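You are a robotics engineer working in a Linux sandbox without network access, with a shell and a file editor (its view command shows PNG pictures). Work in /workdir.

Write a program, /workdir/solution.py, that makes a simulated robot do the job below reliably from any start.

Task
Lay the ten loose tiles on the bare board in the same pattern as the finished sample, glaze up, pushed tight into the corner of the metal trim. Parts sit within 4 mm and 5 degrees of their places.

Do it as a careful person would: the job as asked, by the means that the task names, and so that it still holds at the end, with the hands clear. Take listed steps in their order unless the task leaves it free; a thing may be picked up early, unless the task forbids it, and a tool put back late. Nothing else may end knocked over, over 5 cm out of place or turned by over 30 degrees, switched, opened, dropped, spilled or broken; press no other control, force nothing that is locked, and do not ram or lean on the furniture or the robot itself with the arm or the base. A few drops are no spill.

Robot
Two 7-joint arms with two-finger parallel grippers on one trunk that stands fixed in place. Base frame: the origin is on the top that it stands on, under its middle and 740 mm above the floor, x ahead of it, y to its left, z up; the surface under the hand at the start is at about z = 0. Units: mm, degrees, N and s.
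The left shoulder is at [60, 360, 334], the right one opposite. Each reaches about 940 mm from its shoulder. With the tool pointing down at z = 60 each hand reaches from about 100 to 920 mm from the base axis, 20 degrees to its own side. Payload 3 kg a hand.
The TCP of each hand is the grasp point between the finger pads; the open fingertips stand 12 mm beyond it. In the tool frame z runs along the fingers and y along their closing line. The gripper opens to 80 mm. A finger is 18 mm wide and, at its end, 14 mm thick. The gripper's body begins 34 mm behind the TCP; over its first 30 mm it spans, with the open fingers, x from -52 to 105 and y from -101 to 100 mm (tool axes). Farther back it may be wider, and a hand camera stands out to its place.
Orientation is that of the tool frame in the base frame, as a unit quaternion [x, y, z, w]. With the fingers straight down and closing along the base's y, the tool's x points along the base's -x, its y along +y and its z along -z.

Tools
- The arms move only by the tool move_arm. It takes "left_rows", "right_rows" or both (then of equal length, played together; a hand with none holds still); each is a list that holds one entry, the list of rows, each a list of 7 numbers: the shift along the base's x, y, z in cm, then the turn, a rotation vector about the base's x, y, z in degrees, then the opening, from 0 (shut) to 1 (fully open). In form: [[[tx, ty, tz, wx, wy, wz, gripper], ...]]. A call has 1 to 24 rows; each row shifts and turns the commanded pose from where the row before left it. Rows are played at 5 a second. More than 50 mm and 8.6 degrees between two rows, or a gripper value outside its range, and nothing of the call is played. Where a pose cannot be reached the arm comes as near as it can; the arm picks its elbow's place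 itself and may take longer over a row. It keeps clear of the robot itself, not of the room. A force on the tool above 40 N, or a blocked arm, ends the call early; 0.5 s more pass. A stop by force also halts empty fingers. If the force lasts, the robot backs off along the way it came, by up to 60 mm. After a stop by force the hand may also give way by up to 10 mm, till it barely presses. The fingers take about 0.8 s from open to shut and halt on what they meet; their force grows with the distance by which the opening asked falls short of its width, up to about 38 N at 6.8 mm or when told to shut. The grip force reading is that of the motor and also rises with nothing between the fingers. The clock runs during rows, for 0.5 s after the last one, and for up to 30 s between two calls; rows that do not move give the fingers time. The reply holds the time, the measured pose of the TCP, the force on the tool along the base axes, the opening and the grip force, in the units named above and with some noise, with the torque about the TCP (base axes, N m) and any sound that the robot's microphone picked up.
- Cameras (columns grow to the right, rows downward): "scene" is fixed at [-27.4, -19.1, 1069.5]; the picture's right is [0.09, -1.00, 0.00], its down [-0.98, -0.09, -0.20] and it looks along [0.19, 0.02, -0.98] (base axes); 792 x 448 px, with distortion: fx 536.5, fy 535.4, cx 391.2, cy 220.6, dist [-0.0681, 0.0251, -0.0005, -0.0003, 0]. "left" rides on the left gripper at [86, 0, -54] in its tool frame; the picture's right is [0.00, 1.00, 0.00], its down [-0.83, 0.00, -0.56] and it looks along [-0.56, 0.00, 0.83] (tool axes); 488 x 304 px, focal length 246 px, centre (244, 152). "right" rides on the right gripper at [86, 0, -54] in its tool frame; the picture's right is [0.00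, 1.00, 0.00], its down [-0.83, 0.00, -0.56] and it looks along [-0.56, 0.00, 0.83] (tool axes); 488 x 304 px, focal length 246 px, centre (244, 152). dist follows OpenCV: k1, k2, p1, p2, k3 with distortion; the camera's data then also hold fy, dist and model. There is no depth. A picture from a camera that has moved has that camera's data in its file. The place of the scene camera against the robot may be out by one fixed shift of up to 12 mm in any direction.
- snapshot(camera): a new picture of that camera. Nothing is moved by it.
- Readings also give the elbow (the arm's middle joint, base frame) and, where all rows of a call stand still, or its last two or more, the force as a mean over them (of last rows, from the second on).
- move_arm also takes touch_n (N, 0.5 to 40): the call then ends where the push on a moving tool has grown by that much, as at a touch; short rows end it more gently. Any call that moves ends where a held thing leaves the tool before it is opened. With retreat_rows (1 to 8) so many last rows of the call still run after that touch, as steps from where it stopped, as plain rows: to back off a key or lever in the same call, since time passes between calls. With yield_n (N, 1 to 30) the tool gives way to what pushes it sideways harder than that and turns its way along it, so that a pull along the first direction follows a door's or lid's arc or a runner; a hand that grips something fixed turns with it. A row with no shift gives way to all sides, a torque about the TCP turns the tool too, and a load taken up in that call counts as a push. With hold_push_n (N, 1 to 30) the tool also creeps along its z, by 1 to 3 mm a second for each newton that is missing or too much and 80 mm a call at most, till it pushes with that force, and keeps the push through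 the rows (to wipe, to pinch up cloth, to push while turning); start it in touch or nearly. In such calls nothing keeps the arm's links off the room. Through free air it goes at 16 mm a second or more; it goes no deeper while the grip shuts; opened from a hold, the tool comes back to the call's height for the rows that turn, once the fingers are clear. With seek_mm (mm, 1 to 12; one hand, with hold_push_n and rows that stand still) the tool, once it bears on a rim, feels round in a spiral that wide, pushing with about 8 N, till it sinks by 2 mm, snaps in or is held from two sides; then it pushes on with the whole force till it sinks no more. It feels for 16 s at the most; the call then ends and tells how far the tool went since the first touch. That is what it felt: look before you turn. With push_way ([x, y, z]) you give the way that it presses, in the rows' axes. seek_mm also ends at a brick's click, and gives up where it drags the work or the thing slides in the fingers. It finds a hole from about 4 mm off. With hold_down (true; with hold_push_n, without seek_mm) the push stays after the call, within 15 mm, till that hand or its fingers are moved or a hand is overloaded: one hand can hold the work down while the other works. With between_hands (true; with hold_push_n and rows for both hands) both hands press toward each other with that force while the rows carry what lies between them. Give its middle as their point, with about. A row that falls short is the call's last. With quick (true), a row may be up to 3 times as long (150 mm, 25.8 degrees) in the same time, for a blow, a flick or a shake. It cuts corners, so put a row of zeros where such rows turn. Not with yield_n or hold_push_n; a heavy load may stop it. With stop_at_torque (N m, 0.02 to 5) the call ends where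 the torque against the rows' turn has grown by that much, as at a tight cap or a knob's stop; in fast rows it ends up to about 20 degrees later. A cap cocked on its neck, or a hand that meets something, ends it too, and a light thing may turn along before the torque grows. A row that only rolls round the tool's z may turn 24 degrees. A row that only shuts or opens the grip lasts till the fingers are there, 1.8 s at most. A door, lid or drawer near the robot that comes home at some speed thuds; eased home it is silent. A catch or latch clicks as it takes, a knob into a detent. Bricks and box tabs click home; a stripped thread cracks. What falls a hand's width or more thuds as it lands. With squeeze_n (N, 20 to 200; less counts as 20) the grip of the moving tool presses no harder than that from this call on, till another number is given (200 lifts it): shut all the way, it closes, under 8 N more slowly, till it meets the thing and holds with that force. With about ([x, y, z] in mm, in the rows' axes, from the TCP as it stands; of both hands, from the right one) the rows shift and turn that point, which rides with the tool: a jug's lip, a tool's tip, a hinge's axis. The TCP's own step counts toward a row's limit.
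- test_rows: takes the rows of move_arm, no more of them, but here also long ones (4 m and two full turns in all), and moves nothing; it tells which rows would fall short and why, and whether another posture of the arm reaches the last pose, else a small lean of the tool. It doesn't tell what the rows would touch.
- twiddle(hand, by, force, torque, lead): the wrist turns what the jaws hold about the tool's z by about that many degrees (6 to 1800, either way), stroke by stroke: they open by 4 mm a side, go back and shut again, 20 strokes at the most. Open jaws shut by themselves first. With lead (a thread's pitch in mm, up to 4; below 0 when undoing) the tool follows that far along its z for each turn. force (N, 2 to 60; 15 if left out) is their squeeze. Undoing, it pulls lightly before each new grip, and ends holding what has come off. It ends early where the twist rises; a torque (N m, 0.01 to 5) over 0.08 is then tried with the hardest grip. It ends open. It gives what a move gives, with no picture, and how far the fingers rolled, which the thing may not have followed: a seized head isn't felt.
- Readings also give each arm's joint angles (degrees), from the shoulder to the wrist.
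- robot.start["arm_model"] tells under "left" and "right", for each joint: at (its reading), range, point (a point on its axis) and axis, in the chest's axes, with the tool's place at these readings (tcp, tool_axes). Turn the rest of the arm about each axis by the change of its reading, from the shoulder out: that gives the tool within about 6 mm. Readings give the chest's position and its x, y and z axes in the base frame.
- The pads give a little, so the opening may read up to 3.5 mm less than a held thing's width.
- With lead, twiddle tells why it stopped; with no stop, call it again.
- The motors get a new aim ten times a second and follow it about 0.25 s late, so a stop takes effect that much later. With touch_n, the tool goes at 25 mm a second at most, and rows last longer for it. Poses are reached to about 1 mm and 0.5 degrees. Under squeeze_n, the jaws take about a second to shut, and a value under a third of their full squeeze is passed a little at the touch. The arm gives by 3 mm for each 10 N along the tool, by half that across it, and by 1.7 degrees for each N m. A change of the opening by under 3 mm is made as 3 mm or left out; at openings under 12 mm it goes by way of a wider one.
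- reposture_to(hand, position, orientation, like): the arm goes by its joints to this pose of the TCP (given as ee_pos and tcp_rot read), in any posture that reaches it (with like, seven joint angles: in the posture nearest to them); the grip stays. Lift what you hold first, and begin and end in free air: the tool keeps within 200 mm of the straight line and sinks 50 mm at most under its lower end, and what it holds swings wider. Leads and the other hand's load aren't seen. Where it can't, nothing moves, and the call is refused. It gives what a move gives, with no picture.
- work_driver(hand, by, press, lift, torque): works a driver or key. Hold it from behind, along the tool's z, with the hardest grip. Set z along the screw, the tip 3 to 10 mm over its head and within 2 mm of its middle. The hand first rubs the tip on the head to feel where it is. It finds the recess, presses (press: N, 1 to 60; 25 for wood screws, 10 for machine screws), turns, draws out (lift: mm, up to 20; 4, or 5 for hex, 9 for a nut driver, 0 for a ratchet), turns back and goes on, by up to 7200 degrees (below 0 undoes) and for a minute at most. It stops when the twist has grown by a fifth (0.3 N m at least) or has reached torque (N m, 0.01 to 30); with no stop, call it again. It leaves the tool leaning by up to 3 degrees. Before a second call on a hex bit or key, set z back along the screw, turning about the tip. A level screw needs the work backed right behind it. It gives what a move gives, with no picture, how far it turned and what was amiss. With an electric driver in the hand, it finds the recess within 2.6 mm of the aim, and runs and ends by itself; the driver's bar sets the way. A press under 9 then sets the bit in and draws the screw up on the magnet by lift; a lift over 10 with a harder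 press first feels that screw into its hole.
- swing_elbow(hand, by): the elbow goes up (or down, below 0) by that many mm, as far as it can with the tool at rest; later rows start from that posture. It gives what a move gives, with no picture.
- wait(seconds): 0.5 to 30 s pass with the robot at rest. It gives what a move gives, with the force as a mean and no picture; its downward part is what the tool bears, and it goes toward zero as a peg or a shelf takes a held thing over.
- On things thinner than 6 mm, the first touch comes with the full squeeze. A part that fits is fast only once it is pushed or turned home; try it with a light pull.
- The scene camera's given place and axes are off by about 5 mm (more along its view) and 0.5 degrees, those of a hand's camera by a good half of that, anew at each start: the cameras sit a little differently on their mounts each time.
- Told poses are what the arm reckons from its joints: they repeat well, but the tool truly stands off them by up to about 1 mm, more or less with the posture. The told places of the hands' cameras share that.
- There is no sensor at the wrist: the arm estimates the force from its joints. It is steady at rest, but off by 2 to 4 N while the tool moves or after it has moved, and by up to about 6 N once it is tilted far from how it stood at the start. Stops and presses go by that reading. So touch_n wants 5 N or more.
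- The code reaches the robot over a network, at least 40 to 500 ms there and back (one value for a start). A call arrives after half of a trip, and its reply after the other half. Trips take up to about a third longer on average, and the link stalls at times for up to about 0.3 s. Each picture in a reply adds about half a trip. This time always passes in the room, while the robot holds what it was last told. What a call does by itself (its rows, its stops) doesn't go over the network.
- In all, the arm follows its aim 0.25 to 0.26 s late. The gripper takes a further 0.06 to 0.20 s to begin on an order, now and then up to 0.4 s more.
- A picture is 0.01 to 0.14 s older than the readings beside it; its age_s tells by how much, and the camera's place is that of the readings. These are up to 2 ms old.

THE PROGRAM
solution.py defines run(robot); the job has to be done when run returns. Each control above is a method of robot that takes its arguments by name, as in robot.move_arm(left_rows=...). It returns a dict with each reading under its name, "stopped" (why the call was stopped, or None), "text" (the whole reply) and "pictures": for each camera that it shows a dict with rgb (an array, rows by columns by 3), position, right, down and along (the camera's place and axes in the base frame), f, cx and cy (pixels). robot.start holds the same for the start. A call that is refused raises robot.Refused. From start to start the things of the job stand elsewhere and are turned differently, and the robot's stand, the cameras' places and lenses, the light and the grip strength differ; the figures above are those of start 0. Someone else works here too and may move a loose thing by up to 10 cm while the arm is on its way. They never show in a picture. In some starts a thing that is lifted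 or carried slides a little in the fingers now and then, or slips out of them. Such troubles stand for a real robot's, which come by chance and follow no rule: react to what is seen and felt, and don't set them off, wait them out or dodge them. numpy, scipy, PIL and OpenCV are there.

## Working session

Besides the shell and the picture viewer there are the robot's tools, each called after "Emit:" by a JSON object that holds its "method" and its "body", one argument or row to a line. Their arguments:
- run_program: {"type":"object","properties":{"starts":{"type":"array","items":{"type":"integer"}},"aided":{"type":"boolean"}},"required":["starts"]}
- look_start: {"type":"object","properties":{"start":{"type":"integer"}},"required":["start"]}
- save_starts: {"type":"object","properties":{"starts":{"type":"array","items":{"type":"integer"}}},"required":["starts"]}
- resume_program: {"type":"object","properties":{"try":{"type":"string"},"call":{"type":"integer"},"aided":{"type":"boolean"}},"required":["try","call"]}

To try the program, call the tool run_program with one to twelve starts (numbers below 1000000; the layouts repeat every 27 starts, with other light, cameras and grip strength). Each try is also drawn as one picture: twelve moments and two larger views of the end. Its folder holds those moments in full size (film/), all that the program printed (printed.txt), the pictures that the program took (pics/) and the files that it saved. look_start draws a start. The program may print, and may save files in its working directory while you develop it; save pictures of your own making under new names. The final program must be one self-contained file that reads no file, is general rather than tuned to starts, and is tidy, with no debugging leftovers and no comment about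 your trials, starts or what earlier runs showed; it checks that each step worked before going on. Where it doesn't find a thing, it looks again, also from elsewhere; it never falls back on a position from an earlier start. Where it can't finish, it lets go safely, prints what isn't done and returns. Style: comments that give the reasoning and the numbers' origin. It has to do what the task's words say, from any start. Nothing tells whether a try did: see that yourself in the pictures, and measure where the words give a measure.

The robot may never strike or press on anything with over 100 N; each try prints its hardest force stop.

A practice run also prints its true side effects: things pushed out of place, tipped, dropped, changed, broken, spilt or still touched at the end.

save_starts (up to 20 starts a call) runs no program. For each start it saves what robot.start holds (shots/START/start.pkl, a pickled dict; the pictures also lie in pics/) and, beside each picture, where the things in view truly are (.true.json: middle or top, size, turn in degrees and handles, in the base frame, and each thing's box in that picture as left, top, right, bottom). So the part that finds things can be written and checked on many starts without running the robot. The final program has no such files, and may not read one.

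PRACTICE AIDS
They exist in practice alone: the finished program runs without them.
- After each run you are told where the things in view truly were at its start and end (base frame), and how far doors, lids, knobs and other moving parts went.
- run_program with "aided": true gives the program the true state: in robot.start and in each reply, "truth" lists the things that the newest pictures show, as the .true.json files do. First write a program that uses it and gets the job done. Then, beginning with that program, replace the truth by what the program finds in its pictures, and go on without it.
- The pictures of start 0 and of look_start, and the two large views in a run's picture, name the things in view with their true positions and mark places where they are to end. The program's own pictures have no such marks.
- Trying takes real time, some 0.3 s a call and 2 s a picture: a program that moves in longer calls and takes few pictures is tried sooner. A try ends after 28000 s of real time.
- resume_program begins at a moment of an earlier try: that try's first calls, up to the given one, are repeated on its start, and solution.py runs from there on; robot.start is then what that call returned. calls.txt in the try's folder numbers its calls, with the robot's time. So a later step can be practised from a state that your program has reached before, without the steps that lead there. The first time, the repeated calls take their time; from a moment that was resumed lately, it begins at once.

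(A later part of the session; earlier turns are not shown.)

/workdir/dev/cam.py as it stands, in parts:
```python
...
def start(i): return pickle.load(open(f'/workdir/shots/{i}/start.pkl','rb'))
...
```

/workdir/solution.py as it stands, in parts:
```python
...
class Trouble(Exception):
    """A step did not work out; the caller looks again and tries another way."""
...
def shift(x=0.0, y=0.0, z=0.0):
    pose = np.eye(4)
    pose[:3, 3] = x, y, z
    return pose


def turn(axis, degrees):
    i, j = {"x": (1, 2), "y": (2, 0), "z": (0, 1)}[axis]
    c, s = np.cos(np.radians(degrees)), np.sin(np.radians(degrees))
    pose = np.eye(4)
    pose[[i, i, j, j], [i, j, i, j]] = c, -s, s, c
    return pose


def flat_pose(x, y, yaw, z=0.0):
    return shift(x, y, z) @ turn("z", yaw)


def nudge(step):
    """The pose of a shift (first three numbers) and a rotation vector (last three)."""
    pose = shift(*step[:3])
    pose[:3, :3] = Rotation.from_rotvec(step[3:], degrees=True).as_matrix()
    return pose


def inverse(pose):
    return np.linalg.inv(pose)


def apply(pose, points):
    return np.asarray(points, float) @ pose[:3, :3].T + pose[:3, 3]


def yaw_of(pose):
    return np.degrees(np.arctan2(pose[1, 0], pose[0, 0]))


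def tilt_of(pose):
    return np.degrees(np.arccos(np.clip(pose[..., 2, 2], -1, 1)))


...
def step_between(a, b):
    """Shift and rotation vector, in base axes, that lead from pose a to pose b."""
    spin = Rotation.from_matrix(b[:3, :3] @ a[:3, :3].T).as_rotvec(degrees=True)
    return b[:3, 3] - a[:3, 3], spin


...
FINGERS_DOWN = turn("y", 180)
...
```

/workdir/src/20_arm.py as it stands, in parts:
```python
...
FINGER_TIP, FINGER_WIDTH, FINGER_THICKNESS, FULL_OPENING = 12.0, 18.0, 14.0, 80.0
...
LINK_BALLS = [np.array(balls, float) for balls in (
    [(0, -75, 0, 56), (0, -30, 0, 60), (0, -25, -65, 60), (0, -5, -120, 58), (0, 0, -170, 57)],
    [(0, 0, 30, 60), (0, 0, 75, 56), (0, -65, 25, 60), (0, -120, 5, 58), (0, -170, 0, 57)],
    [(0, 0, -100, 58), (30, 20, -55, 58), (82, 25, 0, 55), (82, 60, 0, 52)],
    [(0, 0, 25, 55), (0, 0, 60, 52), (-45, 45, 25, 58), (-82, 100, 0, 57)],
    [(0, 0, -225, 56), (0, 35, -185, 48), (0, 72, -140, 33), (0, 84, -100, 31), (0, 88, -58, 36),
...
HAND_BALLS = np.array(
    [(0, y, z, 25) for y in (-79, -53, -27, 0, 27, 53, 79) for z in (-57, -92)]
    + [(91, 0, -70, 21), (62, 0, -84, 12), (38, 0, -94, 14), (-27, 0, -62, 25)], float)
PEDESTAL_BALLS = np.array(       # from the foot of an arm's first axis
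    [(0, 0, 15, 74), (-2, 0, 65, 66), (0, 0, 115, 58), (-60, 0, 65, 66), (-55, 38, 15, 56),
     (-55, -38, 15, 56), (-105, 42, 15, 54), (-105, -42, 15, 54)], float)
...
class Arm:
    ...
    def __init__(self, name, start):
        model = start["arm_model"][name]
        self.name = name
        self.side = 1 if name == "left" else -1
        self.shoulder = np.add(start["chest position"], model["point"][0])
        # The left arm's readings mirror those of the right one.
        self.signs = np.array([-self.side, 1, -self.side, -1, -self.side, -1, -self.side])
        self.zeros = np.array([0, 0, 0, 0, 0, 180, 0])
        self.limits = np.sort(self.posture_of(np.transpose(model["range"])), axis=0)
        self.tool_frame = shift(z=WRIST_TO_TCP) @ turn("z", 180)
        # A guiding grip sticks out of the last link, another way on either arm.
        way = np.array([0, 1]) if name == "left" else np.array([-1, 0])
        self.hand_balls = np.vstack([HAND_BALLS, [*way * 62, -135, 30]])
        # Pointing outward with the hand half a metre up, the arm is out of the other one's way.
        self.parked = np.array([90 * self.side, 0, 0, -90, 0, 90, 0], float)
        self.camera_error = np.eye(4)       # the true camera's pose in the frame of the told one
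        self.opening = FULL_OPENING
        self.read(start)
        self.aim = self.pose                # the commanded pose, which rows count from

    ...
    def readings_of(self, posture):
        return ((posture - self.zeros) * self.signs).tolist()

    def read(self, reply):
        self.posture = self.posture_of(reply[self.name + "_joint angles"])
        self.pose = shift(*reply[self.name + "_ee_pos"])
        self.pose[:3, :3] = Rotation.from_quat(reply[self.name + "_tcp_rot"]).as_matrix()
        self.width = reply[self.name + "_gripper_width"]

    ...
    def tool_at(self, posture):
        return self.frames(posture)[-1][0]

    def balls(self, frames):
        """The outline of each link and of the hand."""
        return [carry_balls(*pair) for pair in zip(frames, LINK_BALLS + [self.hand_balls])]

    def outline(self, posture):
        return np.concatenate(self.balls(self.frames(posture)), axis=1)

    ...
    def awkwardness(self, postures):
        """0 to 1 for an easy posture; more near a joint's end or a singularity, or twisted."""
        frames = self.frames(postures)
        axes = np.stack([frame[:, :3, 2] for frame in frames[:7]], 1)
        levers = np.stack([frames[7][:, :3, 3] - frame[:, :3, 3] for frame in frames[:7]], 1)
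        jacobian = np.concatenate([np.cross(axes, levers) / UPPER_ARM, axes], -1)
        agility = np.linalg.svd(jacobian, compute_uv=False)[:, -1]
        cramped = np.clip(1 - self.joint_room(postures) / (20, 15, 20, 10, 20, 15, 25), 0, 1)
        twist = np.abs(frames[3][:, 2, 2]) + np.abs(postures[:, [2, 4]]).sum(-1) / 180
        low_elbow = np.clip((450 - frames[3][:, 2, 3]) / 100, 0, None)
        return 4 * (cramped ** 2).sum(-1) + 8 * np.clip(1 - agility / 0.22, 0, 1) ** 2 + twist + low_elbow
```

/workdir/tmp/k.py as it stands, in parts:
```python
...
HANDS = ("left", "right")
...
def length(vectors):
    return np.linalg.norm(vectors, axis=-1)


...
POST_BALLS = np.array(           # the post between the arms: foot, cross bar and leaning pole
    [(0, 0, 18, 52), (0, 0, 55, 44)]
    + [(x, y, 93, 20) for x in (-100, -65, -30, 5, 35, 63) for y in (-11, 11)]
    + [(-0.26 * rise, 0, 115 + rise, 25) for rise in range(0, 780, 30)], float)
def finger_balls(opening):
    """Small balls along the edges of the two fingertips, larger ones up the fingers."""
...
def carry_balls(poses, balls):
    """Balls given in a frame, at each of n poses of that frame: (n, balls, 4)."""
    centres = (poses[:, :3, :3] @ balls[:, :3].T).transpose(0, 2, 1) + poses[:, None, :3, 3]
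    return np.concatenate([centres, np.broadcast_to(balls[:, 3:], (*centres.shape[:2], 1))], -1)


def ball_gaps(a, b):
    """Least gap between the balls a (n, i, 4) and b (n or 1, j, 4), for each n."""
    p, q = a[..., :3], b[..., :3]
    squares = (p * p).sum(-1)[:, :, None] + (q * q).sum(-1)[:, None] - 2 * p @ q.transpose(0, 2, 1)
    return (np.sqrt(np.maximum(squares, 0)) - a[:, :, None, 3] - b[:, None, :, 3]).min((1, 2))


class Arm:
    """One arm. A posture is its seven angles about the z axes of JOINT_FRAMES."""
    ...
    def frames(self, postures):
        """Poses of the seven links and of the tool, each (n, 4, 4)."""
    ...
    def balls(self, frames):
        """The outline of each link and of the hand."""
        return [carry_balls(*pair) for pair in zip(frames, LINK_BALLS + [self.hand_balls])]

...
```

```bash
cd /workdir; python3 - <<'E'
import re
s=open('src/20_arm.py').read()
s=s.replace("""        # A guiding grip sticks out of the last link, another way on either arm.
        way = np.array([0, 1]) if name == "left" else np.array([-1, 0])
        self.hand_balls = np.vstack([HAND_BALLS, [*way * 62, -135, 30]])
""","""        mirrors = itertools.cycle([(1, -self.side, 1, 1), (1, 1, -self.side, 1)])
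        self.link_balls = [balls * mirror for balls, mirror in zip(LINK_BALLS, mirrors)]
""").replace("LINK_BALLS + [self.hand_balls]","self.link_balls + [HAND_BALLS]").replace("(-27, 0, -62, 25)], float)","(-27, 0, -62, 25),\n       (0, 62, -135, 30), (0, -62, -135, 30)], float)").replace("# The left arm's readings mirror those of the right one.","# The left arm and its readings mirror the right one.")
open('src/20_arm.py','w').write(s)
E
cat src/00_head.py src/20_arm.py > tmp/k.py; python3 tmp/bound.py; python3 - <<'E'
import re,glob,pickle,numpy as np
for f in glob.glob('runs/010*/printed.txt'):
    for l in open(f):
        if l.startswith('dev'):
            a,b=[np.array(x.split(),float) for x in re.findall(r'\[([^\]]*)\]',l)[:2]]
            if np.abs(a-b).max()>10 or 'None' not in l: print(l.strip())
    print([(o[0],o[1],o[5]) for o in pickle.load(open(f.replace('printed.txt','bound.pkl'),'rb')) if o[5]])
E
```

```text
('free', 'own1') 17(4.4/5) 37(5.0/0) 37(5.0/0) 37(5.0/6) 37(5.0/6) 38(5.0/6) 38(5.0/6) 39(5.0/0) 39(5.0/6) 39(5.0/6) 39(5.0/6) 40(5.0/0) 41(5.0/0) 50(7.14/4)
('free', 'ownped') 40(7.0/1) 40(7.12/1) 41(7.0/1)
('free', 'post') -3(8.14/11) 14(2.3/26) 16(3.3/22)
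('he other arm', 'other') 9(5.2/6) 11(4.4/6) 11(4.6/6) 12(5.2/6) 15(4.6/6) 17(5.3/6) 17(5.3/6) 18(5.2/6) 18(5.2/6) 18(5.2/6) 18(5.3/6) 19(5.3/6)
("robot's body", 'other') 8(4.6/6) 10(4.6/6) 14(4.6/6) 22(4.6/6) 24(5.2/6) 24(7.14/3) 26(4.6/6) 26(4.6/6) 28(5.2/6) 30(7.19/6) 31(5.2/6) 35(5.3/6) 38(5.2/6) 40(5.2/6) 42(7.12/4) 44(7.13/4) 47(7.14/4) 55(7.1/4) 59(7.0/4) 60(7.1/4)
("robot's body", 'own1') 5(4.4/0) 6(4.4/0) 9(4.4/0) 10(4.4/0) 15(4.4/0) 16(5.2/0) 16(5.2/6) 17(4.4/0) 17(5.2/6) 17(5.2/6) 18(5.2/6) 21(7.14/4) 22(5.2/0) 22(5.2/6) 22(5.2/6) 24(4.4/0) 29(5.2/0) 34(5.2/0) 37(4.6/3) 37(5.2/6) 39(4.4/0)
("robot's body", 'ownped') 35(7.1/2) 36(8.16/0) 47(7.1/2) 47(7.1/2)
("robot's body", 'post') -35(7.17/13) -31(7.17/13) -29(7.8/12) -29(7.10/12) -28(7.0/13) -27(7.0/13) -26(7.14/12) -24(7.2/12) -23(7.0/12) -22(7.17/12) -21(7.0/12) -20(7.12/12) -20(7.18/18) -17(7.0/10) -17(7.12/11) -15(7.2/12) -15(7.6/13) -11(5.2/18) -11(7.12/7) -11(7.17/11) -10(7.17/12) -8(7.4/12) -7(5.2/18) -7(7.10/13) -6(5.2/18) -6(7.0/15) -6(7.2/16) -5(7.0/16) -5(7.0/16) -5(7.8/16) -5(8.2/12) -5(8.6/12) -5(8.16/14) -4(4.6/18) -4(7.12/15) -4(7.12/16) -3(7.13/11) -3(8.16/12) -1(7.12/11) -1(7.12/15) -1(7.17/13) -1(8.10/12) 0(7.12/10) 1(4.2/22) 4(2.3/25) 4(7.6/12) 4(7.8/13) 6(2.3/25) 10(3.3/24) 14(2.3/22) 36(5.0/12)
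dev [ 90.   0.   0. -90.   0.  90.   0.] [ 79.   0.  11. -90.  -0.  90.   0.] None
dev [-90.   0.   0. -90.   0.  90.   0.] [-52.   0. -38. -90.   0.  90.  -0.] None
dev [-103.    2.   43. -154.  -26.  140.  -29.] [ -76.    1.   16. -154.  -25.  140.  -30.] None
dev [ -73.    1.    0. -141.    0.  142. -102.] [ -58.    1.  -16. -141.    0.  142. -102.] None
dev [ 90.   0.   0. -90.   0.  90.   0.] [ 66.  -0.  24. -90.   0.  90.   0.] None
dev [-90.   0.   0. -90.   0.  90.   0.] [-74.   0. -16. -90.   0.  90.  -0.] None
[]
dev [ 90.   0.   0. -90.   0.  90.   0.] [ 53.  -0.  37. -90.   0.  90.  -0.] None
dev [-90.   0.   0. -90.   0.  90.   0.] [-44.   0. -46. -90.   0.  90.  -0.] None
dev [ -75.  -31.   30. -167. -149.  187.  169.] [ -75.  -31.   26. -169. -140.  187.  157.] None
dev [ 90.   0.   0. -90.   0.  90.   0.] [ 70.   0.  19. -90.   0.  90.  -0.] None
dev [-90.   0.   0. -90.   0.  90.   0.] [-69.  -0. -21. -90.   0.  90.  -0.] None
[]
```

```bash
cd /workdir; cat > tmp/b2.py <<'E'
import sys,glob; sys.path.insert(0,'dev')
from cam import *
from k import *
s=start(0); A={h:Arm(h,s) for h in HANDS}
rows=[]
for f in glob.glob('runs/*/bound.pkl'):
  for h,mode,why,k,Q,st in pickle.load(open(f,'rb')):
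    a=A[h]; o=A['left' if h=='right' else 'right']
    if mode==2: continue
    F=a.frames(Q[h]); B=a.balls(F); B.append(carry_balls(F[-1],finger_balls(64)))
    c=(a if mode==0 else o).shoulder
    res=[]
    for grp in ([4],[5,6],[7],[8]):
        L=[(length(b[:2]-c[:2])-b[3],i,j,b[2]) for i in grp for j,b in enumerate(B[i][0])]
        res.append(min(L))
    rows.append((why[-5:] if 'meet' in why else 'free',mode,k,res,ball_gaps(np.concatenate(B,1),POST_BALLS[None])[0]))
for r in sorted(rows,key=lambda r:(r[0],r[3][2][0])): print(r[0],r[1],r[2],' '.join('%d(%d.%d z%d)'%g for g in r[3]),'post %d'%r[4] if r[4]<40 else '')
E
python3 tmp/b2.py
```

```text
 body 1 16 239(4.5 z286) 129(6.1 z240) 77(7.14 z217) 106(8.16 z114) 
 body 0 20 177(4.0 z415) 154(6.1 z163) 78(7.14 z168) 106(8.6 z55) 
 body 0 11 159(4.6 z164) 148(6.0 z189) 91(7.1 z135) 145(8.19 z81) 
 body 0 11 195(4.0 z439) 137(5.2 z285) 92(7.1 z141) 143(8.19 z80) 
 body 1 11 153(4.6 z353) 151(6.1 z239) 93(7.12 z173) 125(8.9 z144) 
 body 1 8 213(4.6 z273) 155(6.0 z267) 95(7.1 z205) 141(8.19 z143) 
 body 0 14 147(4.0 z474) 132(5.2 z287) 98(7.14 z113) 142(8.9 z68) 
 body 0 11 165(4.2 z405) 141(5.2 z271) 98(7.13 z127) 150(8.9 z65) 
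 body 1 18 144(4.6 z317) 124(6.1 z240) 99(7.17 z188) 106(8.2 z114) 
 body 1 11 275(4.5 z271) 165(6.1 z224) 99(7.12 z166) 126(8.9 z141) 
 body 1 10 149(4.6 z358) 168(6.1 z224) 100(7.12 z167) 131(8.9 z142) 
 body 1 7 248(4.5 z253) 156(6.0 z207) 100(7.13 z146) 148(8.9 z84) post 34
 body 0 18 181(4.0 z408) 157(6.1 z164) 100(7.14 z169) 106(8.16 z56) post 6
 body 0 8 96(4.6 z164) 125(5.2 z260) 101(7.19 z170) 171(8.19 z81) 
 body 0 18 180(4.0 z405) 153(6.1 z163) 101(7.14 z168) 102(8.16 z55) 
 body 0 10 99(4.0 z522) 97(5.2 z351) 101(7.14 z155) 181(8.19 z145) 
 body 0 10 92(4.6 z223) 149(5.2 z290) 103(7.1 z147) 153(8.19 z84) 
 body 1 16 252(4.5 z208) 161(6.1 z146) 103(7.14 z151) 110(8.6 z38) 
 body 1 7 129(4.6 z267) 162(6.0 z216) 103(7.0 z117) 147(8.19 z86) 
 body 0 10 101(4.0 z519) 97(5.2 z350) 104(7.14 z154) 179(8.19 z144) 
 body 1 8 209(4.6 z248) 151(6.0 z198) 104(7.14 z111) 168(8.19 z67) 
 body 0 12 149(4.0 z472) 143(5.1 z248) 104(7.1 z133) 142(8.19 z67) 
 body 0 10 166(4.6 z196) 157(5.3 z227) 104(7.1 z129) 154(8.19 z66) 
 body 1 16 114(4.6 z290) 133(6.1 z178) 105(7.0 z112) 109(8.12 z52) 
 body 1 8 166(4.6 z294) 167(6.1 z179) 105(7.0 z113) 144(8.19 z84) 
 body 1 9 139(4.6 z249) 144(6.0 z199) 105(7.0 z99) 140(8.19 z68) 
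 body 0 9 141(4.6 z149) 158(6.0 z170) 105(7.1 z117) 161(8.19 z63) 
 body 1 8 208(4.6 z170) 174(6.1 z163) 105(7.0 z106) 143(8.19 z81) 
 body 1 14 206(4.6 z177) 162(6.1 z146) 105(7.0 z89) 115(8.12 z38) post 36
 body 1 8 129(4.6 z249) 155(6.0 z199) 105(7.14 z112) 173(8.9 z68) 
 body 1 8 149(4.6 z267) 155(5.2 z304) 106(7.13 z152) 146(8.9 z86) 
 body 1 10 236(4.6 z247) 161(6.1 z211) 106(7.12 z145) 136(8.9 z116) post 1
 body 1 8 154(4.6 z249) 152(5.2 z287) 107(7.1 z134) 145(8.19 z68) 
 body 0 7 140(4.2 z419) 112(5.2 z260) 107(7.19 z170) 184(8.19 z81) 
 body 1 10 211(4.6 z221) 161(6.1 z179) 107(7.0 z113) 135(8.19 z84) 
 body 0 9 147(4.1 z450) 121(5.2 z272) 108(7.19 z168) 165(8.19 z66) 
 body 1 16 101(4.6 z257) 136(6.1 z161) 112(7.17 z110) 118(8.12 z36) 
 body 0 7 239(4.5 z182) 159(5.3 z204) 112(7.1 z118) 170(8.19 z64) post 10
 body 0 16 163(4.0 z446) 163(5.0 z337) 117(7.0 z166) 120(8.12 z115) post 4
 body 1 17 124(4.6 z278) 156(6.1 z147) 122(7.17 z109) 106(8.12 z39) 
 body 0 4 117(4.2 z453) 146(5.2 z320) 131(7.18 z230) 204(8.9 z141) 
 body 0 17 84(4.2 z446) 164(5.0 z336) 140(7.17 z186) 126(8.2 z115) 
 body 0 3 131(4.2 z459) 147(5.2 z320) 144(7.18 z230) 219(8.9 z140) 
 body 0 3 78(4.0 z545) 102(5.2 z321) 148(7.14 z126) 235(8.19 z142) 
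 body 0 10 186(4.0 z382) 163(5.0 z319) 151(7.14 z216) 171(8.16 z113) post 14
 body 0 1 85(4.0 z541) 133(5.2 z320) 153(7.18 z230) 233(8.9 z140) 
 body 0 10 72(4.2 z451) 163(5.0 z344) 171(7.12 z173) 180(8.2 z113) 
 body 0 11 82(4.2 z446) 164(5.0 z339) 175(7.17 z187) 194(8.10 z113) 
 body 0 1 80(4.2 z447) 164(5.0 z326) 217(7.12 z176) 244(8.9 z145) 
 body 0 2 79(4.2 z447) 164(5.0 z327) 225(7.19 z255) 248(8.19 z146) 
 body 0 2 82(4.2 z445) 167(5.0 z326) 226(7.19 z254) 249(8.19 z145) 
free 0 16 176(4.0 z415) 156(5.0 z279) 97(7.0 z107) 118(8.12 z56) 
free 0 10 138(4.0 z486) 150(5.0 z261) 101(7.1 z116) 150(8.19 z62) 
free 0 11 73(4.6 z259) 151(5.0 z261) 101(7.0 z89) 145(8.19 z63) 
free 0 11 137(4.0 z487) 151(5.0 z262) 102(7.12 z89) 146(8.9 z64) 
free 0 11 137(4.0 z487) 151(5.0 z262) 102(7.0 z89) 146(8.19 z63) 
free 0 14 176(4.5 z238) 145(5.0 z249) 103(7.14 z138) 154(8.6 z35) 
free 0 16 138(4.0 z486) 151(5.0 z262) 107(7.14 z151) 127(8.6 z38) 
free 0 13 171(4.5 z224) 141(5.0 z236) 125(7.0 z94) 148(8.16 z34) post 16
free 0 9 155(4.0 z460) 158(5.0 z283) 125(7.0 z112) 166(8.19 z83) 
free 0 9 161(4.0 z451) 158(5.0 z283) 126(7.0 z112) 167(8.19 z83) 
free 0 11 175(4.0 z419) 157(5.0 z284) 130(7.0 z113) 157(8.19 z84) 
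free 0 7 157(4.0 z459) 153(5.0 z266) 132(7.12 z116) 176(8.9 z85) 
free 0 9 184(4.0 z279) 162(5.0 z307) 139(7.12 z174) 172(8.9 z145) 
free 0 12 189(4.0 z308) 164(5.0 z342) 144(7.12 z173) 160(8.2 z113) 
free 0 14 179(4.0 z407) 152(5.0 z262) 146(7.12 z96) 147(8.2 z36) 
free 0 13 174(4.0 z420) 157(5.0 z282) 146(7.0 z113) 155(8.12 z53) post 14
free 0 7 156(4.0 z460) 153(5.0 z266) 146(7.0 z116) 184(8.19 z85) 
free 0 14 153(4.0 z465) 152(5.0 z262) 154(7.17 z109) 160(8.12 z35) 
free 0 12 149(4.0 z470) 163(5.0 z341) 169(7.17 z187) 179(8.2 z113) 
r arm 1 13 172(4.6 z327) 118(6.0 z277) 74(7.0 z177) 110(8.19 z146) 
r arm 1 13 173(4.6 z327) 118(6.0 z277) 78(7.0 z177) 113(8.19 z146) 
r arm 1 15 117(4.6 z271) 172(6.1 z146) 99(7.14 z151) 123(8.6 z38) 
r arm 1 6 174(4.6 z218) 129(5.2 z291) 104(7.19 z187) 157(8.19 z85) 
r arm 1 9 110(4.6 z267) 146(5.2 z305) 105(7.1 z152) 141(8.19 z86) 
r arm 1 11 182(4.6 z266) 133(6.0 z216) 105(7.12 z116) 135(8.9 z85) 
r arm 1 10 129(4.6 z279) 175(6.1 z146) 112(7.0 z88) 133(8.16 z38) 
r arm 1 10 169(4.6 z326) 140(6.0 z276) 114(7.0 z176) 143(8.19 z145) 
r arm 1 16 131(4.6 z293) 159(6.1 z163) 124(7.17 z126) 109(8.2 z55) 
r arm 1 11 184(4.6 z327) 130(5.2 z364) 126(7.17 z181) 154(8.9 z145) 
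r arm 1 2 178(4.6 z280) 146(5.2 z351) 136(7.19 z248) 193(8.19 z145) 
r arm 1 2 143(4.6 z340) 146(5.2 z351) 139(7.19 z247) 195(8.19 z144) 
```

```bash
cd /workdir; cat > src/10_things.py <<'E'


# ---------------------------------------------------------------------------------------------
# The things of the job. Their sizes are measured on the parts; their places are always seen.
# ---------------------------------------------------------------------------------------------

CELL, CELLS = 51.4, 4            # a square tile's side; the pattern is 4 x 4 such cells
TILE_HEIGHT = 12.0
BOARD_TOP, TRIM_TOP, TRIM_WIDTH = 12.5, 24.0, 8.0
BOARD_INSIDE = 218.0             # from the trim's inner face to the open edge opposite
BOARD_MIDDLE = shift(*[(BOARD_INSIDE - TRIM_WIDTH) / 2] * 2)
# The sample is a tiled board like ours that leans on an easel. This is its board frame in the
# easel's frame, which lies under the easel's middle with x pointing to its back.
SAMPLE_ON_EASEL = shift(36, 105, 237) @ turn("z", 180) @ turn("y", 60)

LOW_MARGIN = 2.5                 # kept beside tiles and trim: twice the error of seeing and moving
TALL_MARGIN = 7.0                # kept round the easel and other people's things


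def box(pose, low, high, sideways=0.0, upward=0.0):
    """A box as (pose of its middle, half sizes), grown by margins."""
    low, high = np.array(low, float), np.array(high, float)
    return pose @ shift(*(low + high) / 2), (high - low) / 2 + (sideways, sideways, upward)


def box_gaps(balls, boxes):
    """Gap between each ball (..., 4) and the nearest of the boxes."""
    gaps = np.full(balls.shape[:-1], np.inf)
    for pose, half in boxes:
        beyond = np.abs((balls[..., :3] - pose[:3, 3]) @ pose[:3, :3]) - half
        gaps = np.minimum(gaps, length(np.maximum(beyond, 0)) + np.minimum(beyond.max(-1), 0))
    return gaps - balls[..., 3]


def as_balls(points, radius=0.0):
    return np.concatenate([points, np.full((*np.shape(points)[:-1], 1), radius)], -1)


class Tile:
    """A tile one or two cells long. Its frame is under its middle, x along its length."""

    def __init__(self, colour, cells, pose):
        self.colour, self.cells, self.pose = colour, cells, pose
        self.half = np.array([cells, 1]) * CELL / 2
        self.kind = colour, cells
        self.symmetry = 90 * cells          # turned by this, it looks the same

    def __str__(self):
        return f"{self.colour} {'square' if self.cells == 1 else 'oblong'} tile"

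    def at(self, pose):
        return Tile(self.colour, self.cells, pose)

    def box(self, margin=LOW_MARGIN):
        return box(self.pose, (*-self.half, 0), (*self.half, TILE_HEIGHT), margin)

    def corners(self):
        return apply(self.pose, np.array([(1, 1, 0), (-1, 1, 0), (-1, -1, 0), (1, -1, 0)])
                     * (*self.half, 0))

    def balls(self):
        """Balls that fill the tile."""
        r = TILE_HEIGHT / 2 - 0.5
        xs, ys = (np.linspace(r - half, half - r, n)
                  for half, n in zip(self.half, (2 * self.cells + 1, 3)))
        return as_balls(apply(self.pose, [(x, y, TILE_HEIGHT / 2) for x in xs for y in ys]), r)


def board_boxes(pose, margin=LOW_MARGIN):
    """A board's frame is under the inner corner of its trim, x and y along the two strips."""
    low = -TRIM_WIDTH, -TRIM_WIDTH, 0
    return [box(pose, low, high, margin) for high in (
        (BOARD_INSIDE, BOARD_INSIDE, BOARD_TOP), (0, BOARD_INSIDE, TRIM_TOP),
        (BOARD_INSIDE, 0, TRIM_TOP))]


def easel_boxes(pose, margin=TALL_MARGIN):
    """Foot plate, front ledge, prop and the sample itself."""
    return [box(pose, (-100, -120, 0), (100, 120, 13), margin, margin),
            box(pose, (-100, -120, 0), (-66, 120, 46), margin, margin),
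            box(pose, (0, -113, 0), (75, 113, 200), margin, margin),
            box(pose @ SAMPLE_ON_EASEL, (-TRIM_WIDTH, -TRIM_WIDTH, 0),
                (BOARD_INSIDE, BOARD_INSIDE, TRIM_TOP), margin, margin)]


class Scene:
    """What is believed to be where."""

    def __init__(self):
        self.board = self.easel = None
        self.loose, self.laid = [], []
        self.table = None                   # outline of the table top
        # Until the table has been surveyed, anything as tall as the easel (254) and a third
        # more may stand anywhere on it.
        self.clutter = [box(np.eye(4), (-100, -1500, 0), (1000, 1500, 340))]

    def tall_boxes(self):
        return self.clutter + (easel_boxes(self.easel) if self.easel is not None else [])

    def low_boxes(self, without=None):
        boxes = board_boxes(self.board) if self.board is not None else []
        return boxes + [tile.box() for tile in self.loose + self.laid if tile is not without]

    def inside_table(self, point):
        """How far inside the table's edge a point is."""
        return cv2.pointPolygonTest(self.table, (float(point[0]), float(point[1])), True)
E
python3 - <<'E'
s=open('src/20_arm.py').read()
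s=s.replace("[90 * self.side, 0, 0, -90, 0, 90, 0]","[90 * self.side, 12, 0, -75, 0, 87, 0]")
s=s.replace("""        return 4 * (cramped ** 2).sum(-1) + 8 * np.clip(1 - agility / 0.22, 0, 1) ** 2 + twist + low_elbow
""","""        stiff = np.clip(1 - agility / 0.22, 0, 1)
        return 4 * (cramped ** 2).sum(-1) + 8 * stiff ** 2 + twist + low_elbow
""")
open('src/20_arm.py','w').write(s)
E
cat > src/30_plan.py <<'E'


# ---------------------------------------------------------------------------------------------
# Finding clear postures and ways
# ---------------------------------------------------------------------------------------------

# The controller keeps the hand about 105 mm from either arm's first axis and about 20 mm from
# other links (test_rows tells so). Planning with a little more keeps it from cutting a move short.
COLUMN_RADIUS, LINK_MARGIN, POST_MARGIN = 109.0, 26.0, 12.0
TRAVEL_MARGIN = 8.0              # on top of the working margins, for moves through free air
HOVER = 45.0                     # fingertips or a carried tile: 20 mm over the laid tiles


class Space:
    """Where one arm may be while the other stands in a given posture."""

    def __init__(self, arm, other, other_posture, scene, without=None):
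        self.arm, self.scene = arm, scene
        self.other = other.outline(other_posture)
        self.shoulders = arm.shoulder, other.shoulder
        self.fixed = np.vstack([POST_BALLS] + [PEDESTAL_BALLS + (*shoulder[:2], 0, 0)
                                               for shoulder in self.shoulders])[None]
        self.tall, self.low = scene.tall_boxes(), scene.low_boxes(without)
        self.known = {}

    def robot_gaps(self, balls):
        gaps = [ball_gaps(balls, self.fixed) - POST_MARGIN,
                ball_gaps(balls, self.other) - LINK_MARGIN]
        for shoulder in self.shoulders:
            away = balls[..., :3] - shoulder
            away[..., 2] = np.maximum(away[..., 2], 0)
            gaps.append((length(away) - balls[..., 3]).min(-1) - COLUMN_RADIUS)
        return np.min(gaps, 0)

    def room_gaps(self, balls):
        """Spare room to the table top and to all that stands on it."""
        low = (balls[..., :3] - balls[..., 3:]).min((0, 1)) - 2 * TRAVEL_MARGIN
        high = (balls[..., :3] + balls[..., 3:]).max((0, 1)) + 2 * TRAVEL_MARGIN
        near = []
        for pose, half in self.tall + (self.low if low[2] < HOVER else []):
            extent = np.abs(pose[:3, :3]) @ half
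            if (pose[:3, 3] + extent > low).all() and (pose[:3, 3] - extent < high).all():
                near.append((pose, half))
        return np.minimum(box_gaps(balls, near), balls[..., 2] - balls[..., 3]).min(-1)

    def hand_gaps(self, tools, opening, load=None):
        """Spare room (to the robot, to the room) of hand, fingers and load at each tool pose."""
        hand = carry_balls(tools, np.vstack([HAND_BALLS, finger_balls(opening)]))
        robot = self.robot_gaps(hand)
        hand[:, :len(HAND_BALLS), 3] += 4   # the body's corners stand out between its balls
        if load is not None:
            carried = carry_balls(tools, load.balls())
            robot = np.minimum(robot, ball_gaps(carried, self.fixed) - LOW_MARGIN)
            hand = np.concatenate([hand, carried], 1)
        return np.array([robot, self.room_gaps(hand)])

    def link_gaps(self, frames):
        """Spare room (to the robot, to the room) of the arm's links in each posture."""
        links = self.arm.balls(frames)
        upper, elbow, wrist = (np.concatenate(part, 1)
                               for part in (links[:2], links[2:4], links[4:7]))
        robot = np.min([self.robot_gaps(wrist),
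                        ball_gaps(elbow, self.fixed) - LINK_MARGIN,
                        ball_gaps(np.concatenate([upper, elbow], 1), self.other) - LINK_MARGIN,
                        ball_gaps(np.concatenate([wrist, links[7]], 1), upper) - LINK_MARGIN,
                        ball_gaps(links[7], links[4][:, :5]) - POST_MARGIN], 0)
        room = self.room_gaps(np.concatenate([elbow, wrist], 1)) - TALL_MARGIN
        return np.array([robot, room])

    def postures_for(self, tool):
        """The postures for a tool pose with their costs, infinite where a link isn't clear."""
        key = tool.round(2).tobytes()
        if key not in self.known:
            postures = self.arm.postures_for(tool)
            costs = np.empty(0)
            if len(postures):
                gaps = self.link_gaps(self.arm.frames(postures)).min(0)
                costs = self.arm.awkwardness(postures) + np.clip(1 - gaps / 15, 0, 1)
                costs[gaps < 0] = np.inf
            self.known[key] = postures, costs
        return self.known[key]

    def stance(self, tools, opening, load=None):
        """The postures from which straight rows lead through these tool poses, or None.

        In rows the controller moves the joints as little as it can, so each posture is followed
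        to its nearest one at the next pose. The first pose has to be fit for travelling to.
        """
        gaps = self.hand_gaps(np.array(tools), opening, load)
        if gaps.min() < 0 or gaps[1, 0] < TRAVEL_MARGIN / 2:
            return None
        entries, costs = self.postures_for(tools[0])
        entries, costs = entries[np.isfinite(costs)], costs[np.isfinite(costs)]
        reached = entries
        for before, tool in zip(tools, tools[1:]):
            if not np.isfinite(costs).any():
                return None
            postures, next_costs = self.postures_for(tool)
            if not len(postures):
                return None
            moves = length(reached[:, None] - postures[None])
            nearest = moves.argmin(1)
            costs = np.maximum(costs, next_costs[nearest])
            costs[moves.min(1) > 15 + 0.5 * length(tool[:3, 3] - before[:3, 3])] = np.inf
            reached = postures[nearest]
        if not np.isfinite(costs).any():
            return None
        costs = costs + np.clip(1 - gaps[0].min() / 12, 0, 1)
        good = costs < costs.min() + 1
        return Stance(self.arm, tools, opening, entries[good], costs[good])

    def sweep(self, start, end):
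        """Postures from start to end by the joints, so close that no part moves much over 10 mm."""
        levers = np.array([700, 700, 500, 500, 250, 250, 110])
        count = int(length(np.radians(end - start) * levers) / 10) + 2
        return np.linspace(start, end, count)

    def is_open(self, start, end, opening, load, low):
        """Whether the joints may go straight from start to end. With low, a load has to stay
        level and near the table, so that it lands flat if it slips."""
        frames = self.arm.frames(self.sweep(start, end))
        tools = frames[-1]
        points = tools[:, :3, 3]
        # reposture_to allows 200 mm off the straight line and 50 mm under its lower end.
        if (length(points - np.linspace(points[0], points[-1], len(points))).max() > 170
                or points[:, 2].min() < points[[0, -1], 2].min() - 35):
            return False
        if load is not None:
            carried = tools @ load.pose
            rise, tilt = (30, 10) if low else (250, 45)
            if (carried[:, 2, 3].max() > carried[[0, -1], 2, 3].max() + rise
                    or tilt_of(carried).max() > tilt_of(carried[[0, -1]]).max() + tilt
                    or min(map(self.scene.inside_table, carried[::3, :2, 3])) < 0):
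                return False
        # An end that is itself short of a margin only has to be left without getting closer.
        for measure in (lambda: self.hand_gaps(tools, opening, load), lambda: self.link_gaps(frames)):
            gaps = measure()
            needed = np.minimum((0, TRAVEL_MARGIN), gaps[:, [0, -1]].min(1) - 0.5)
            if (gaps.min(1) < needed).any():
                return False
        return True

    def waypoints(self, start, goal, opening, load, low, chance):
        """Clear postures scattered between two tool poses, and above them."""
        grip = inverse(load.pose) if load is not None else FINGERS_DOWN
        rises = (0, 15) if low else (0, 60, 160, 300)
        tools = [shift(z=rise) @ end for end in (start, goal) for rise in rises]
        for _ in range(70):
            x, y, z = start[:3, 3] + chance.uniform() * (goal - start)[:3, 3] + chance.normal(0, 130, 3)
            z = HOVER + 5 if low else chance.uniform(100, max(380, z))
            tools.append(flat_pose(x, y, chance.uniform(-180, 180), z) @ grip)
        gaps = self.hand_gaps(np.array(tools), opening, load)
        found = []
        for tool in itertools.compress(tools, (gaps[0] > 0) & (gaps[1] > TRAVEL_MARGIN)):
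            postures, costs = self.postures_for(tool)
            order = np.argsort(costs + chance.uniform(0, 1, len(costs)))[:2]
            found += [postures[i] for i in order if costs[i] < 5]
        return found

    def route(self, stance, opening, load=None):
        """Postures that lead from the present one into a stance, or None."""
        start = self.arm.posture
        order = np.argsort(stance.costs + length(stance.postures - start) / 300)[:12:2]
        goals, costs = stance.postures[order], stance.costs[order]
        carrying = load is not None
        if self.is_open(start, goals[0], opening, load, carrying):
            return [goals[0]]
        chance = np.random.default_rng(0)
        for low in (carrying, carrying, False, False):
            between = self.waypoints(self.arm.pose, stance.tools[0], opening, load, low, chance)
            nodes = np.array([*goals, start, *between])
            way = self.search(nodes, 300 * costs,
                              lambda a, b, low=low: self.is_open(a, b, opening, load, low))
            if way:
                return way
        return None

    @staticmethod
    def search(nodes, goal_costs, is_open):
        """A* over the nodes (goals first, then the start); a hop is only tested when it is due."""
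        goals = len(goal_costs)
        hops = length(nodes[:, None] - nodes[None]) + 30
        to_go = (hops[:, :goals] + goal_costs).min(1)
        to_go[:goals] = goal_costs
        queue, came_from, tests = [(0.0, 0.0, goals, goals)], {}, 0
        while queue and tests < 400:
            _, spent, node, parent = heapq.heappop(queue)
            if node in came_from:
                continue
            tests += 1
            if node != parent and not is_open(nodes[parent], nodes[node]):
                continue
            came_from[node] = parent
            if node < goals:
                way = []
                while node != goals:
                    way.insert(0, nodes[node])
                    node = came_from[node]
                return way
            for following in np.argsort(hops[node])[:25].tolist() + list(range(goals)):
                if following not in came_from:
                    total = spent + hops[node, following]
                    heapq.heappush(queue, (total + 1.5 * to_go[following], total, following, node))
        return None


class Stance:
    """Tool poses that one arm can run through in rows, and the postures to begin from."""

    def __init__(self, arm, tools, opening, postures, costs):
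        self.arm, self.tools, self.opening = arm, tools, opening
        self.postures, self.costs = postures, costs
        self.cost = costs.min()


def cheapest(options, make, bound=np.inf):
    """The best of (penalty, *arguments) options; make gives a thing with a cost, or None."""
    best = None
    for penalty, *arguments in sorted(options, key=lambda option: option[0]):
        if penalty >= bound - 0.1:
            break
        made = make(*arguments)
        if made is not None and made.cost + penalty < bound:
            made.cost += penalty
            best, bound = made, made.cost
    return best
E
cat > src/50_move.py <<'E'


# ---------------------------------------------------------------------------------------------
# Moving
# ---------------------------------------------------------------------------------------------

class Body:
    """The robot's two arms. One works at a time while the other is parked."""

    def __init__(self, robot, scene):
        self.robot, self.scene = robot, scene
        self.arms = [Arm(name, robot.start) for name in HANDS]
        self.working = None

    def other(self, arm):
        return self.arms[arm is self.arms[0]]

    def space(self, arm, without=None):
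        """An arm's space once the other arm is parked."""
        return Space(arm, self.other(arm), self.other(arm).parked, self.scene, without)

    def call(self, arm, target, tool, **arguments):
        """Runs a motion and raises Trouble unless the hand got to the target."""
        try:
            reply = tool(**arguments)
        except self.robot.Refused as refusal:
            raise Trouble(f"a move was refused: {refusal}") from refusal
        for each in self.arms:
            each.read(reply)
        arm.aim = target
        miss, twist = step_between(arm.pose, target)
        if reply["stopped"] or "out of reach" in reply["text"] or length(miss) > 5 or length(twist) > 3:
            arm.aim = arm.pose              # the controller, too, goes on from where it got
            raise Trouble(reply["stopped"] or f"the {arm.name} hand fell short")

    def glide(self, arm, path, touch=None, test=False):
        """Straight rows through a path of tool poses; a number in the path sets the opening."""
        rows, target, opening = [], arm.aim, arm.opening
        for item in path:
            if np.isscalar(item):
                opening = float(item)
                rows.append((target, opening, [0.0] * 6))
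                continue
            move, spin = step_between(target, item)
            count = int(max(length(move) / 25, length(spin) / 6)) + 1   # well inside a row's limits
            for _ in range(count):
                turned = nudge([0, 0, 0, *spin / count]) @ target
                turned[:3, 3] = target[:3, 3] + move / count
                target = turned
                rows.append((target, opening, [*(move / count / 10).tolist(), *(spin / count).tolist()]))
        for first in range(0, len(rows), 24):
            part = rows[first:first + 24]
            call = {arm.name + "_rows": [[row + [gap / FULL_OPENING] for _, gap, row in part]]}
            if test and "fall short" in self.robot.test_rows(**call)["text"]:
                raise Trouble(f"the {arm.name} hand would fall short")
            if touch:
                call["touch_n"] = touch
            arm.opening = part[-1][1]
            self.call(arm, part[-1][0], self.robot.move_arm, **call)

    def travel(self, stance, load=None, without=None):
        """Through free air into a stance, in postures chosen here rather than by the controller."""
        arm, other = stance.arm, self.other(stance.arm)
        space = Space(arm, other, other.posture, self.scene, without)
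        way = space.route(stance, arm.width, load)
        for _ in range(12):
            if way is None:
                break
            posture = way.pop(0)
            target = arm.tool_at(posture)
            if np.abs(posture - arm.posture).max() > 0.3:
                self.call(arm, target, self.robot.reposture_to, hand=arm.name,
                          position=target[:3, 3].tolist(), like=arm.readings_of(posture),
                          orientation=Rotation.from_matrix(target[:3, :3]).as_quat().tolist())
            if not way:
                return
            # With the upper arm upright, joints 1 and 3 may share their turn otherwise than asked.
            if (np.abs(posture - arm.posture).max() > 3
                    and not space.is_open(arm.posture, way[0], arm.width, load, low=False)):
                way = space.route(stance, arm.width, load)
        raise Trouble(f"no clear way for the {arm.name} arm")

    def park(self, arm):
        if np.abs(arm.posture - arm.parked).max() > 10:
            self.travel(Stance(arm, [arm.tool_at(arm.parked)], arm.opening,
                               arm.parked[None], np.zeros(1)))

    def enter(self, stance):
        """Parks the other arm, sets the empty hand's opening and goes to a stance's first pose."""
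        self.park(self.other(stance.arm))
        self.working = stance.arm
        self.travel(stance)
        if abs(stance.arm.width - stance.opening) > 2:
            self.glide(stance.arm, [stance.opening])
E
cat > dev/collect.py <<'E'

import pickle,time
def run(robot):
    sc=Scene(); B=Body(robot,sc); log=[]; things=[]
    def snap(a,tag):
        r=robot.snapshot(camera=a.name)
        log.append(dict(tag=tag,hand=a.name,pic=dict(r['pictures'][a.name]),Q={x.name:x.posture for x in B.arms},pose=a.pose,width=a.width,truth=r['truth']))
        for t in r['truth']:
            if not any(t['name']==u['name'] and length(np.subtract(t['centre'],u['centre']))<5 for u in things): things.append(t)
    CAM=shift(86,0,-54)@turn('y',-34.2)
    def look(a,P,D,opts,tag):
        sp=Space(a,B.other(a),B.other(a).posture,sc)
        st=cheapest(opts,lambda yaw,b: sp.stance([shift(*P)@turn('z',yaw)@turn('y',-b)@FINGERS_DOWN@shift(z=-D)@inverse(CAM)],80))
        if st is None: print('no look',tag,P); return
        t=time.time(); B.travel(st); snap(a,tag); print(tag,a.name,P,round(st.cost,2),a.posture.round(),round(time.time()-t,1))
    try:
        for a in B.arms: B.glide(a,[shift(z=420-a.pose[2,3])@a.pose])
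        L,R=B.arms
        B.park(R)
        for y in (780,520,260,0): look(L,(340,y,0),600,[(0,0,0),(1,180,0),(2,90,0),(2,-90,0)],'survey')
        B.park(L)
        for y in (-560,-300,-60,200): look(R,(340,y,0),600,[(0,0,0),(1,180,0),(2,90,0),(2,-90,0)],'survey')
        sc.clutter=[]
        for t in things:
            P=flat_pose(*t['centre'][:2],t['yaw'])
            if 'board' in t['name']: sc.board=P@turn('z',-90)@inverse(BOARD_MIDDLE); bc=(*t['centre'][:2],12)
            elif 'sample' in t['name']: sc.easel=P@turn('z',90)
            elif 'tile' in t['name']: sc.loose.append(Tile(t['name'].split()[0],1+('oblong' in t['name']),P))
            else: h=np.array(t['size'])/2; sc.clutter.append(box(P,(-h[0],-h[1],0),(h[0],h[1],2*h[2]),7,7)); print(t)
        for a in (R,L):
            B.park(B.other(a))
            for yaw in (-90,0,90,180): look(a,bc,300,[(abs(d)/40+abs(b-20)/30,yaw+d,b) for d in (0,-30,30) for b in (0,20,35,-15)],'board')
            c=apply(sc.easel,(-35,0,160))
            look(a,c,300,[(abs(d)/20+abs(b-45)/20,yaw_of(sc.easel)+d,b) for d in (0,-20,20,-40,40) for b in (25,35,45,55)],'sample')
            for t in sc.loose:
                if (t.pose[1,3]>0)!=(a is L): continue
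                sp=B.space(a)
                st=cheapest([(0,k) for k in range(0,360,t.symmetry)],lambda k: sp.stance([t.pose@turn('z',k)@shift(z=59)@FINGERS_DOWN],80))
                if st: B.travel(st); snap(a,'hover')
                else: print('no hover',t.pose[:2,3])
    finally: pickle.dump(dict(start={k:v for k,v in robot.start.items() if k!='pictures'},log=log,things=things),open('data.pkl','wb'))
E
cat src/00*.py src/10*.py src/20*.py src/30*.py src/50*.py dev/collect.py > solution.py
```

```text
(no output)
```

Emit:
{"method": "run_program", "body": {
  "starts": [0,13],
  "aided": true
}}

```text
start 0: the program ran to its end; ended at 122 s after 63 calls; force stops 0; side effects: none; picture: runs/011_start0/film.png
truly, at the start (base frame, mm): bare backer board middle [283.0, -122.0, 12.0], turned -90.0 degrees; yellow square tile middle [309.0, -283.0, 6.0], turned 7.0 degrees; white oblong tile middle [250.0, 44.0, 6.0], turned -178.0 degrees; white oblong tile middle [253.0, -416.0, 6.0], turned -25.0 degrees; blue square tile middle [515.0, 73.0, 6.0], turned 127.0 degrees; blue square tile middle [361.0, -430.0, 6.0], turned -9.0 degrees; green oblong tile middle [343.0, 307.0, 6.0], turned -42.0 degrees; green oblong tile middle [193.0, -310.0, 6.0], turned 16.0 degrees; green oblong tile middle [145.0, 171.0, 6.0], turned -64.0 degrees; yellow square tile middle [329.0, 113.0, 6.0], turned 87.0 degrees; white oblong tile middle [498.0, -375.0, 6.0], turned -128.0 degrees; tile sample middle [522.0, -115.0, 127.0], turned -90.0 degrees
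truly, at the end (base frame, mm): bare backer board middle [283.0, -122.0, 12.0], turned -90.0 degrees; yellow square tile middle [309.0, -283.0, 6.0], turned 7.0 degrees; white oblong tile middle [250.0, 44.0, 6.0], turned -178.0 degrees; white oblong tile middle [253.0, -416.0, 6.0], turned -25.0 degrees; blue square tile middle [515.0, 73.0, 6.0], turned 127.0 degrees; blue square tile middle [361.0, -430.0, 6.0], turned -9.0 degrees; green oblong tile middle [343.0, 307.0, 6.0], turned -42.0 degrees; green oblong tile middle [193.0, -310.0, 6.0], turned 16.0 degrees; green oblong tile middle [145.0, 171.0, 6.0], turned -64.0 degrees; yellow square tile middle [329.0, 113.0, 6.0], turned 87.0 degrees; white oblong tile middle [498.0, -375.0, 6.0], turned -128.0 degrees; tile sample middle [522.0, -115.0, 127.0], turned -90.0 degrees
survey left (340, 780, 0) 0.23 [ 29.  11.  16. -79.  22.  66.  50.] 1.5
survey left (340, 520, 0) 0.15 [  30.  -14.   -9. -107.   11.   61.   24.] 1.3
survey left (340, 260, 0) 0.09 [ -16.  -17.    4. -110.   -7.   60.  -15.] 1.4
survey left (340, 0, 0) 0.39 [  3.   5. -43. -88. -20.  66. -45.] 1.6
survey right (340, -560, 0) 0.17 [ -39.  -12.   13. -105.  -13.   62.  -29.] 1.8
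survey right (340, -300, 0) 0.05 [  10.  -18.   -2. -110.    4.   59.    9.] 1.5
survey right (340, -60, 0) 0.32 [  2.  -4.  30. -96.  21.  64.  36.] 1.1
survey right (340, 200, 0) 1.28 [ 56.   2.  21. -96. -35. 104. -96.] 2.2
board right (283.0, -122.0, 12) 1.2 [   6.  -40.   48. -165.   56.  133.   98.] 2.8
board right (283.0, -122.0, 12) 0.1 [  43.  -28.    3. -163.   14.  124.   37.] 1.3
board right (283.0, -122.0, 12) 0.12 [  50.  -28.   -3. -163.  -13.  124.  -34.] 1.6
board right (283.0, -122.0, 12) 0.52 [  40.  -15.   -2. -156.    0.  141. -143.] 1.8
sample right [ 487. -115.  160.] 0.08 [  42.  -32.   -2. -152.  -10.  128.   47.] 2.8
no hover [ 193. -310.]
board left (283.0, -122.0, 12) 0.04 [ -58.    8.   -8. -125.    8.  119.   20.] 5.1
board left (283.0, -122.0, 12) 0.19 [ -51.    7.  -14. -127.  -14.  127.  -56.] 1.6
board left (283.0, -122.0, 12) 0.83 [ -72.    6.    7. -134.    1.  154.  174.] 3.2
board left (283.0, -122.0, 12) 0.13 [ -68.    6.    4. -131.   20.  141.  100.] 1.5
sample left [ 487. -115.  160.] 0.4 [ -79.    0.   19. -119.   11.  125.  -65.] 2.7
no hover [515.  73.]

start 13: the program crashed; ended at 51 s after 32 calls; force stops 0; side effects: none; picture: runs/011_start13/film.png
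truly, at the start (base frame, mm): bare backer board middle [247.0, 372.0, 12.0], turned -93.0 degrees; yellow square tile middle [432.0, 292.0, 6.0], turned -95.0 degrees; white oblong tile middle [87.0, 784.0, 6.0], turned 166.0 degrees; blue square tile middle [431.0, 481.0, 6.0], turned 138.0 degrees; blue square tile middle [536.0, 258.0, 6.0], turned 105.0 degrees; green oblong tile middle [246.0, 802.0, 6.0], turned 79.0 degrees; green oblong tile middle [287.0, 186.0, 6.0], turned -179.0 degrees; green oblong tile middle [317.0, 591.0, 6.0], turned 17.0 degrees; yellow square tile middle [191.0, 543.0, 6.0], turned -119.0 degrees; white oblong tile middle [588.0, 139.0, 6.0], turned 109.0 degrees; tile sample middle [598.0, 480.0, 127.0], turned -91.0 degrees; red wing handle middle [370.0, -180.0, 13.0], turned -82.0 degrees; valve actuator middle [270.0, -205.0, 28.0], turned -90.0 degrees; blue wing handle middle [420.0, -290.0, 13.0], turned -82.0 degrees; valve actuator middle [340.0, -270.0, 28.0], turned -90.0 degrees
truly, at the end (base frame, mm): bare backer board middle [247.0, 372.0, 12.0], turned -93.0 degrees; yellow square tile middle [432.0, 292.0, 6.0], turned -95.0 degrees; white oblong tile middle [87.0, 784.0, 6.0], turned 166.0 degrees; white oblong tile middle [176.0, -26.0, 6.0], turned 63.0 degrees; blue square tile middle [431.0, 481.0, 6.0], turned 138.0 degrees; blue square tile middle [536.0, 258.0, 6.0], turned 105.0 degrees; green oblong tile middle [246.0, 802.0, 6.0], turned 79.0 degrees; green oblong tile middle [287.0, 186.0, 6.0], turned -179.0 degrees; green oblong tile middle [317.0, 591.0, 6.0], turned 17.0 degrees; yellow square tile middle [191.0, 543.0, 6.0], turned -119.0 degrees; white oblong tile middle [588.0, 139.0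, 6.0], turned 109.0 degrees; tile sample middle [598.0, 480.0, 127.0], turned -91.0 degrees
survey left (340, 780, 0) 0.23 [ 31.  11.  13. -79.  23.  66.  49.] 1.8
survey left (340, 520, 0) 0.15 [  29.  -14.   -9. -107.   11.   61.   24.] 1.1
survey left (340, 260, 0) 0.09 [ -17.  -17.    4. -109.   -7.   59.  -15.] 1.4
survey left (340, 0, 0) 0.39 [-74.   4.  37. -89. -24.  65. -41.] 1.8
survey right (340, -560, 0) 0.17 [ -38.  -12.   13. -105.  -13.   63.  -29.] 1.8
survey right (340, -300, 0) 0.05 [  10.  -18.   -2. -110.    5.   59.    9.] 1.3
survey right (340, -60, 0) 0.32 [  5.  -4.  27. -96.  21.  64.  36.] 1.3
survey right (340, 200, 0) 1.28 [ 54.   2.  23. -96. -35. 104. -96.] 1.9
board right (247.0, 372.0, 12) 1.8 [ 66.  30.   5. -99.  43. 145.  97.] 3.6
board right (247.0, 372.0, 12) 1.65 [ 64.  41.   3. -78.  37. 118.  78.] 1.2
board right (247.0, 372.0, 12) 1.26 [ 71.  33.   0. -90.   1. 124. -50.] 2.5
board right (247.0, 372.0, 12) 1.49 [ 60.  42.  13. -76.  -8. 118. -77.] 1.0
Traceback (most recent call last):
  File "solution.py", line 720, in run
    c=apply(sc.easel,(-35,0,160))
  File "solution.py", line 59, in apply
    return np.asarray(points, float) @ pose[:3, :3].T + pose[:3, 3]
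                                       ~~~~^^^^^^^^
TypeError: 'NoneType' object is not subscriptable
```

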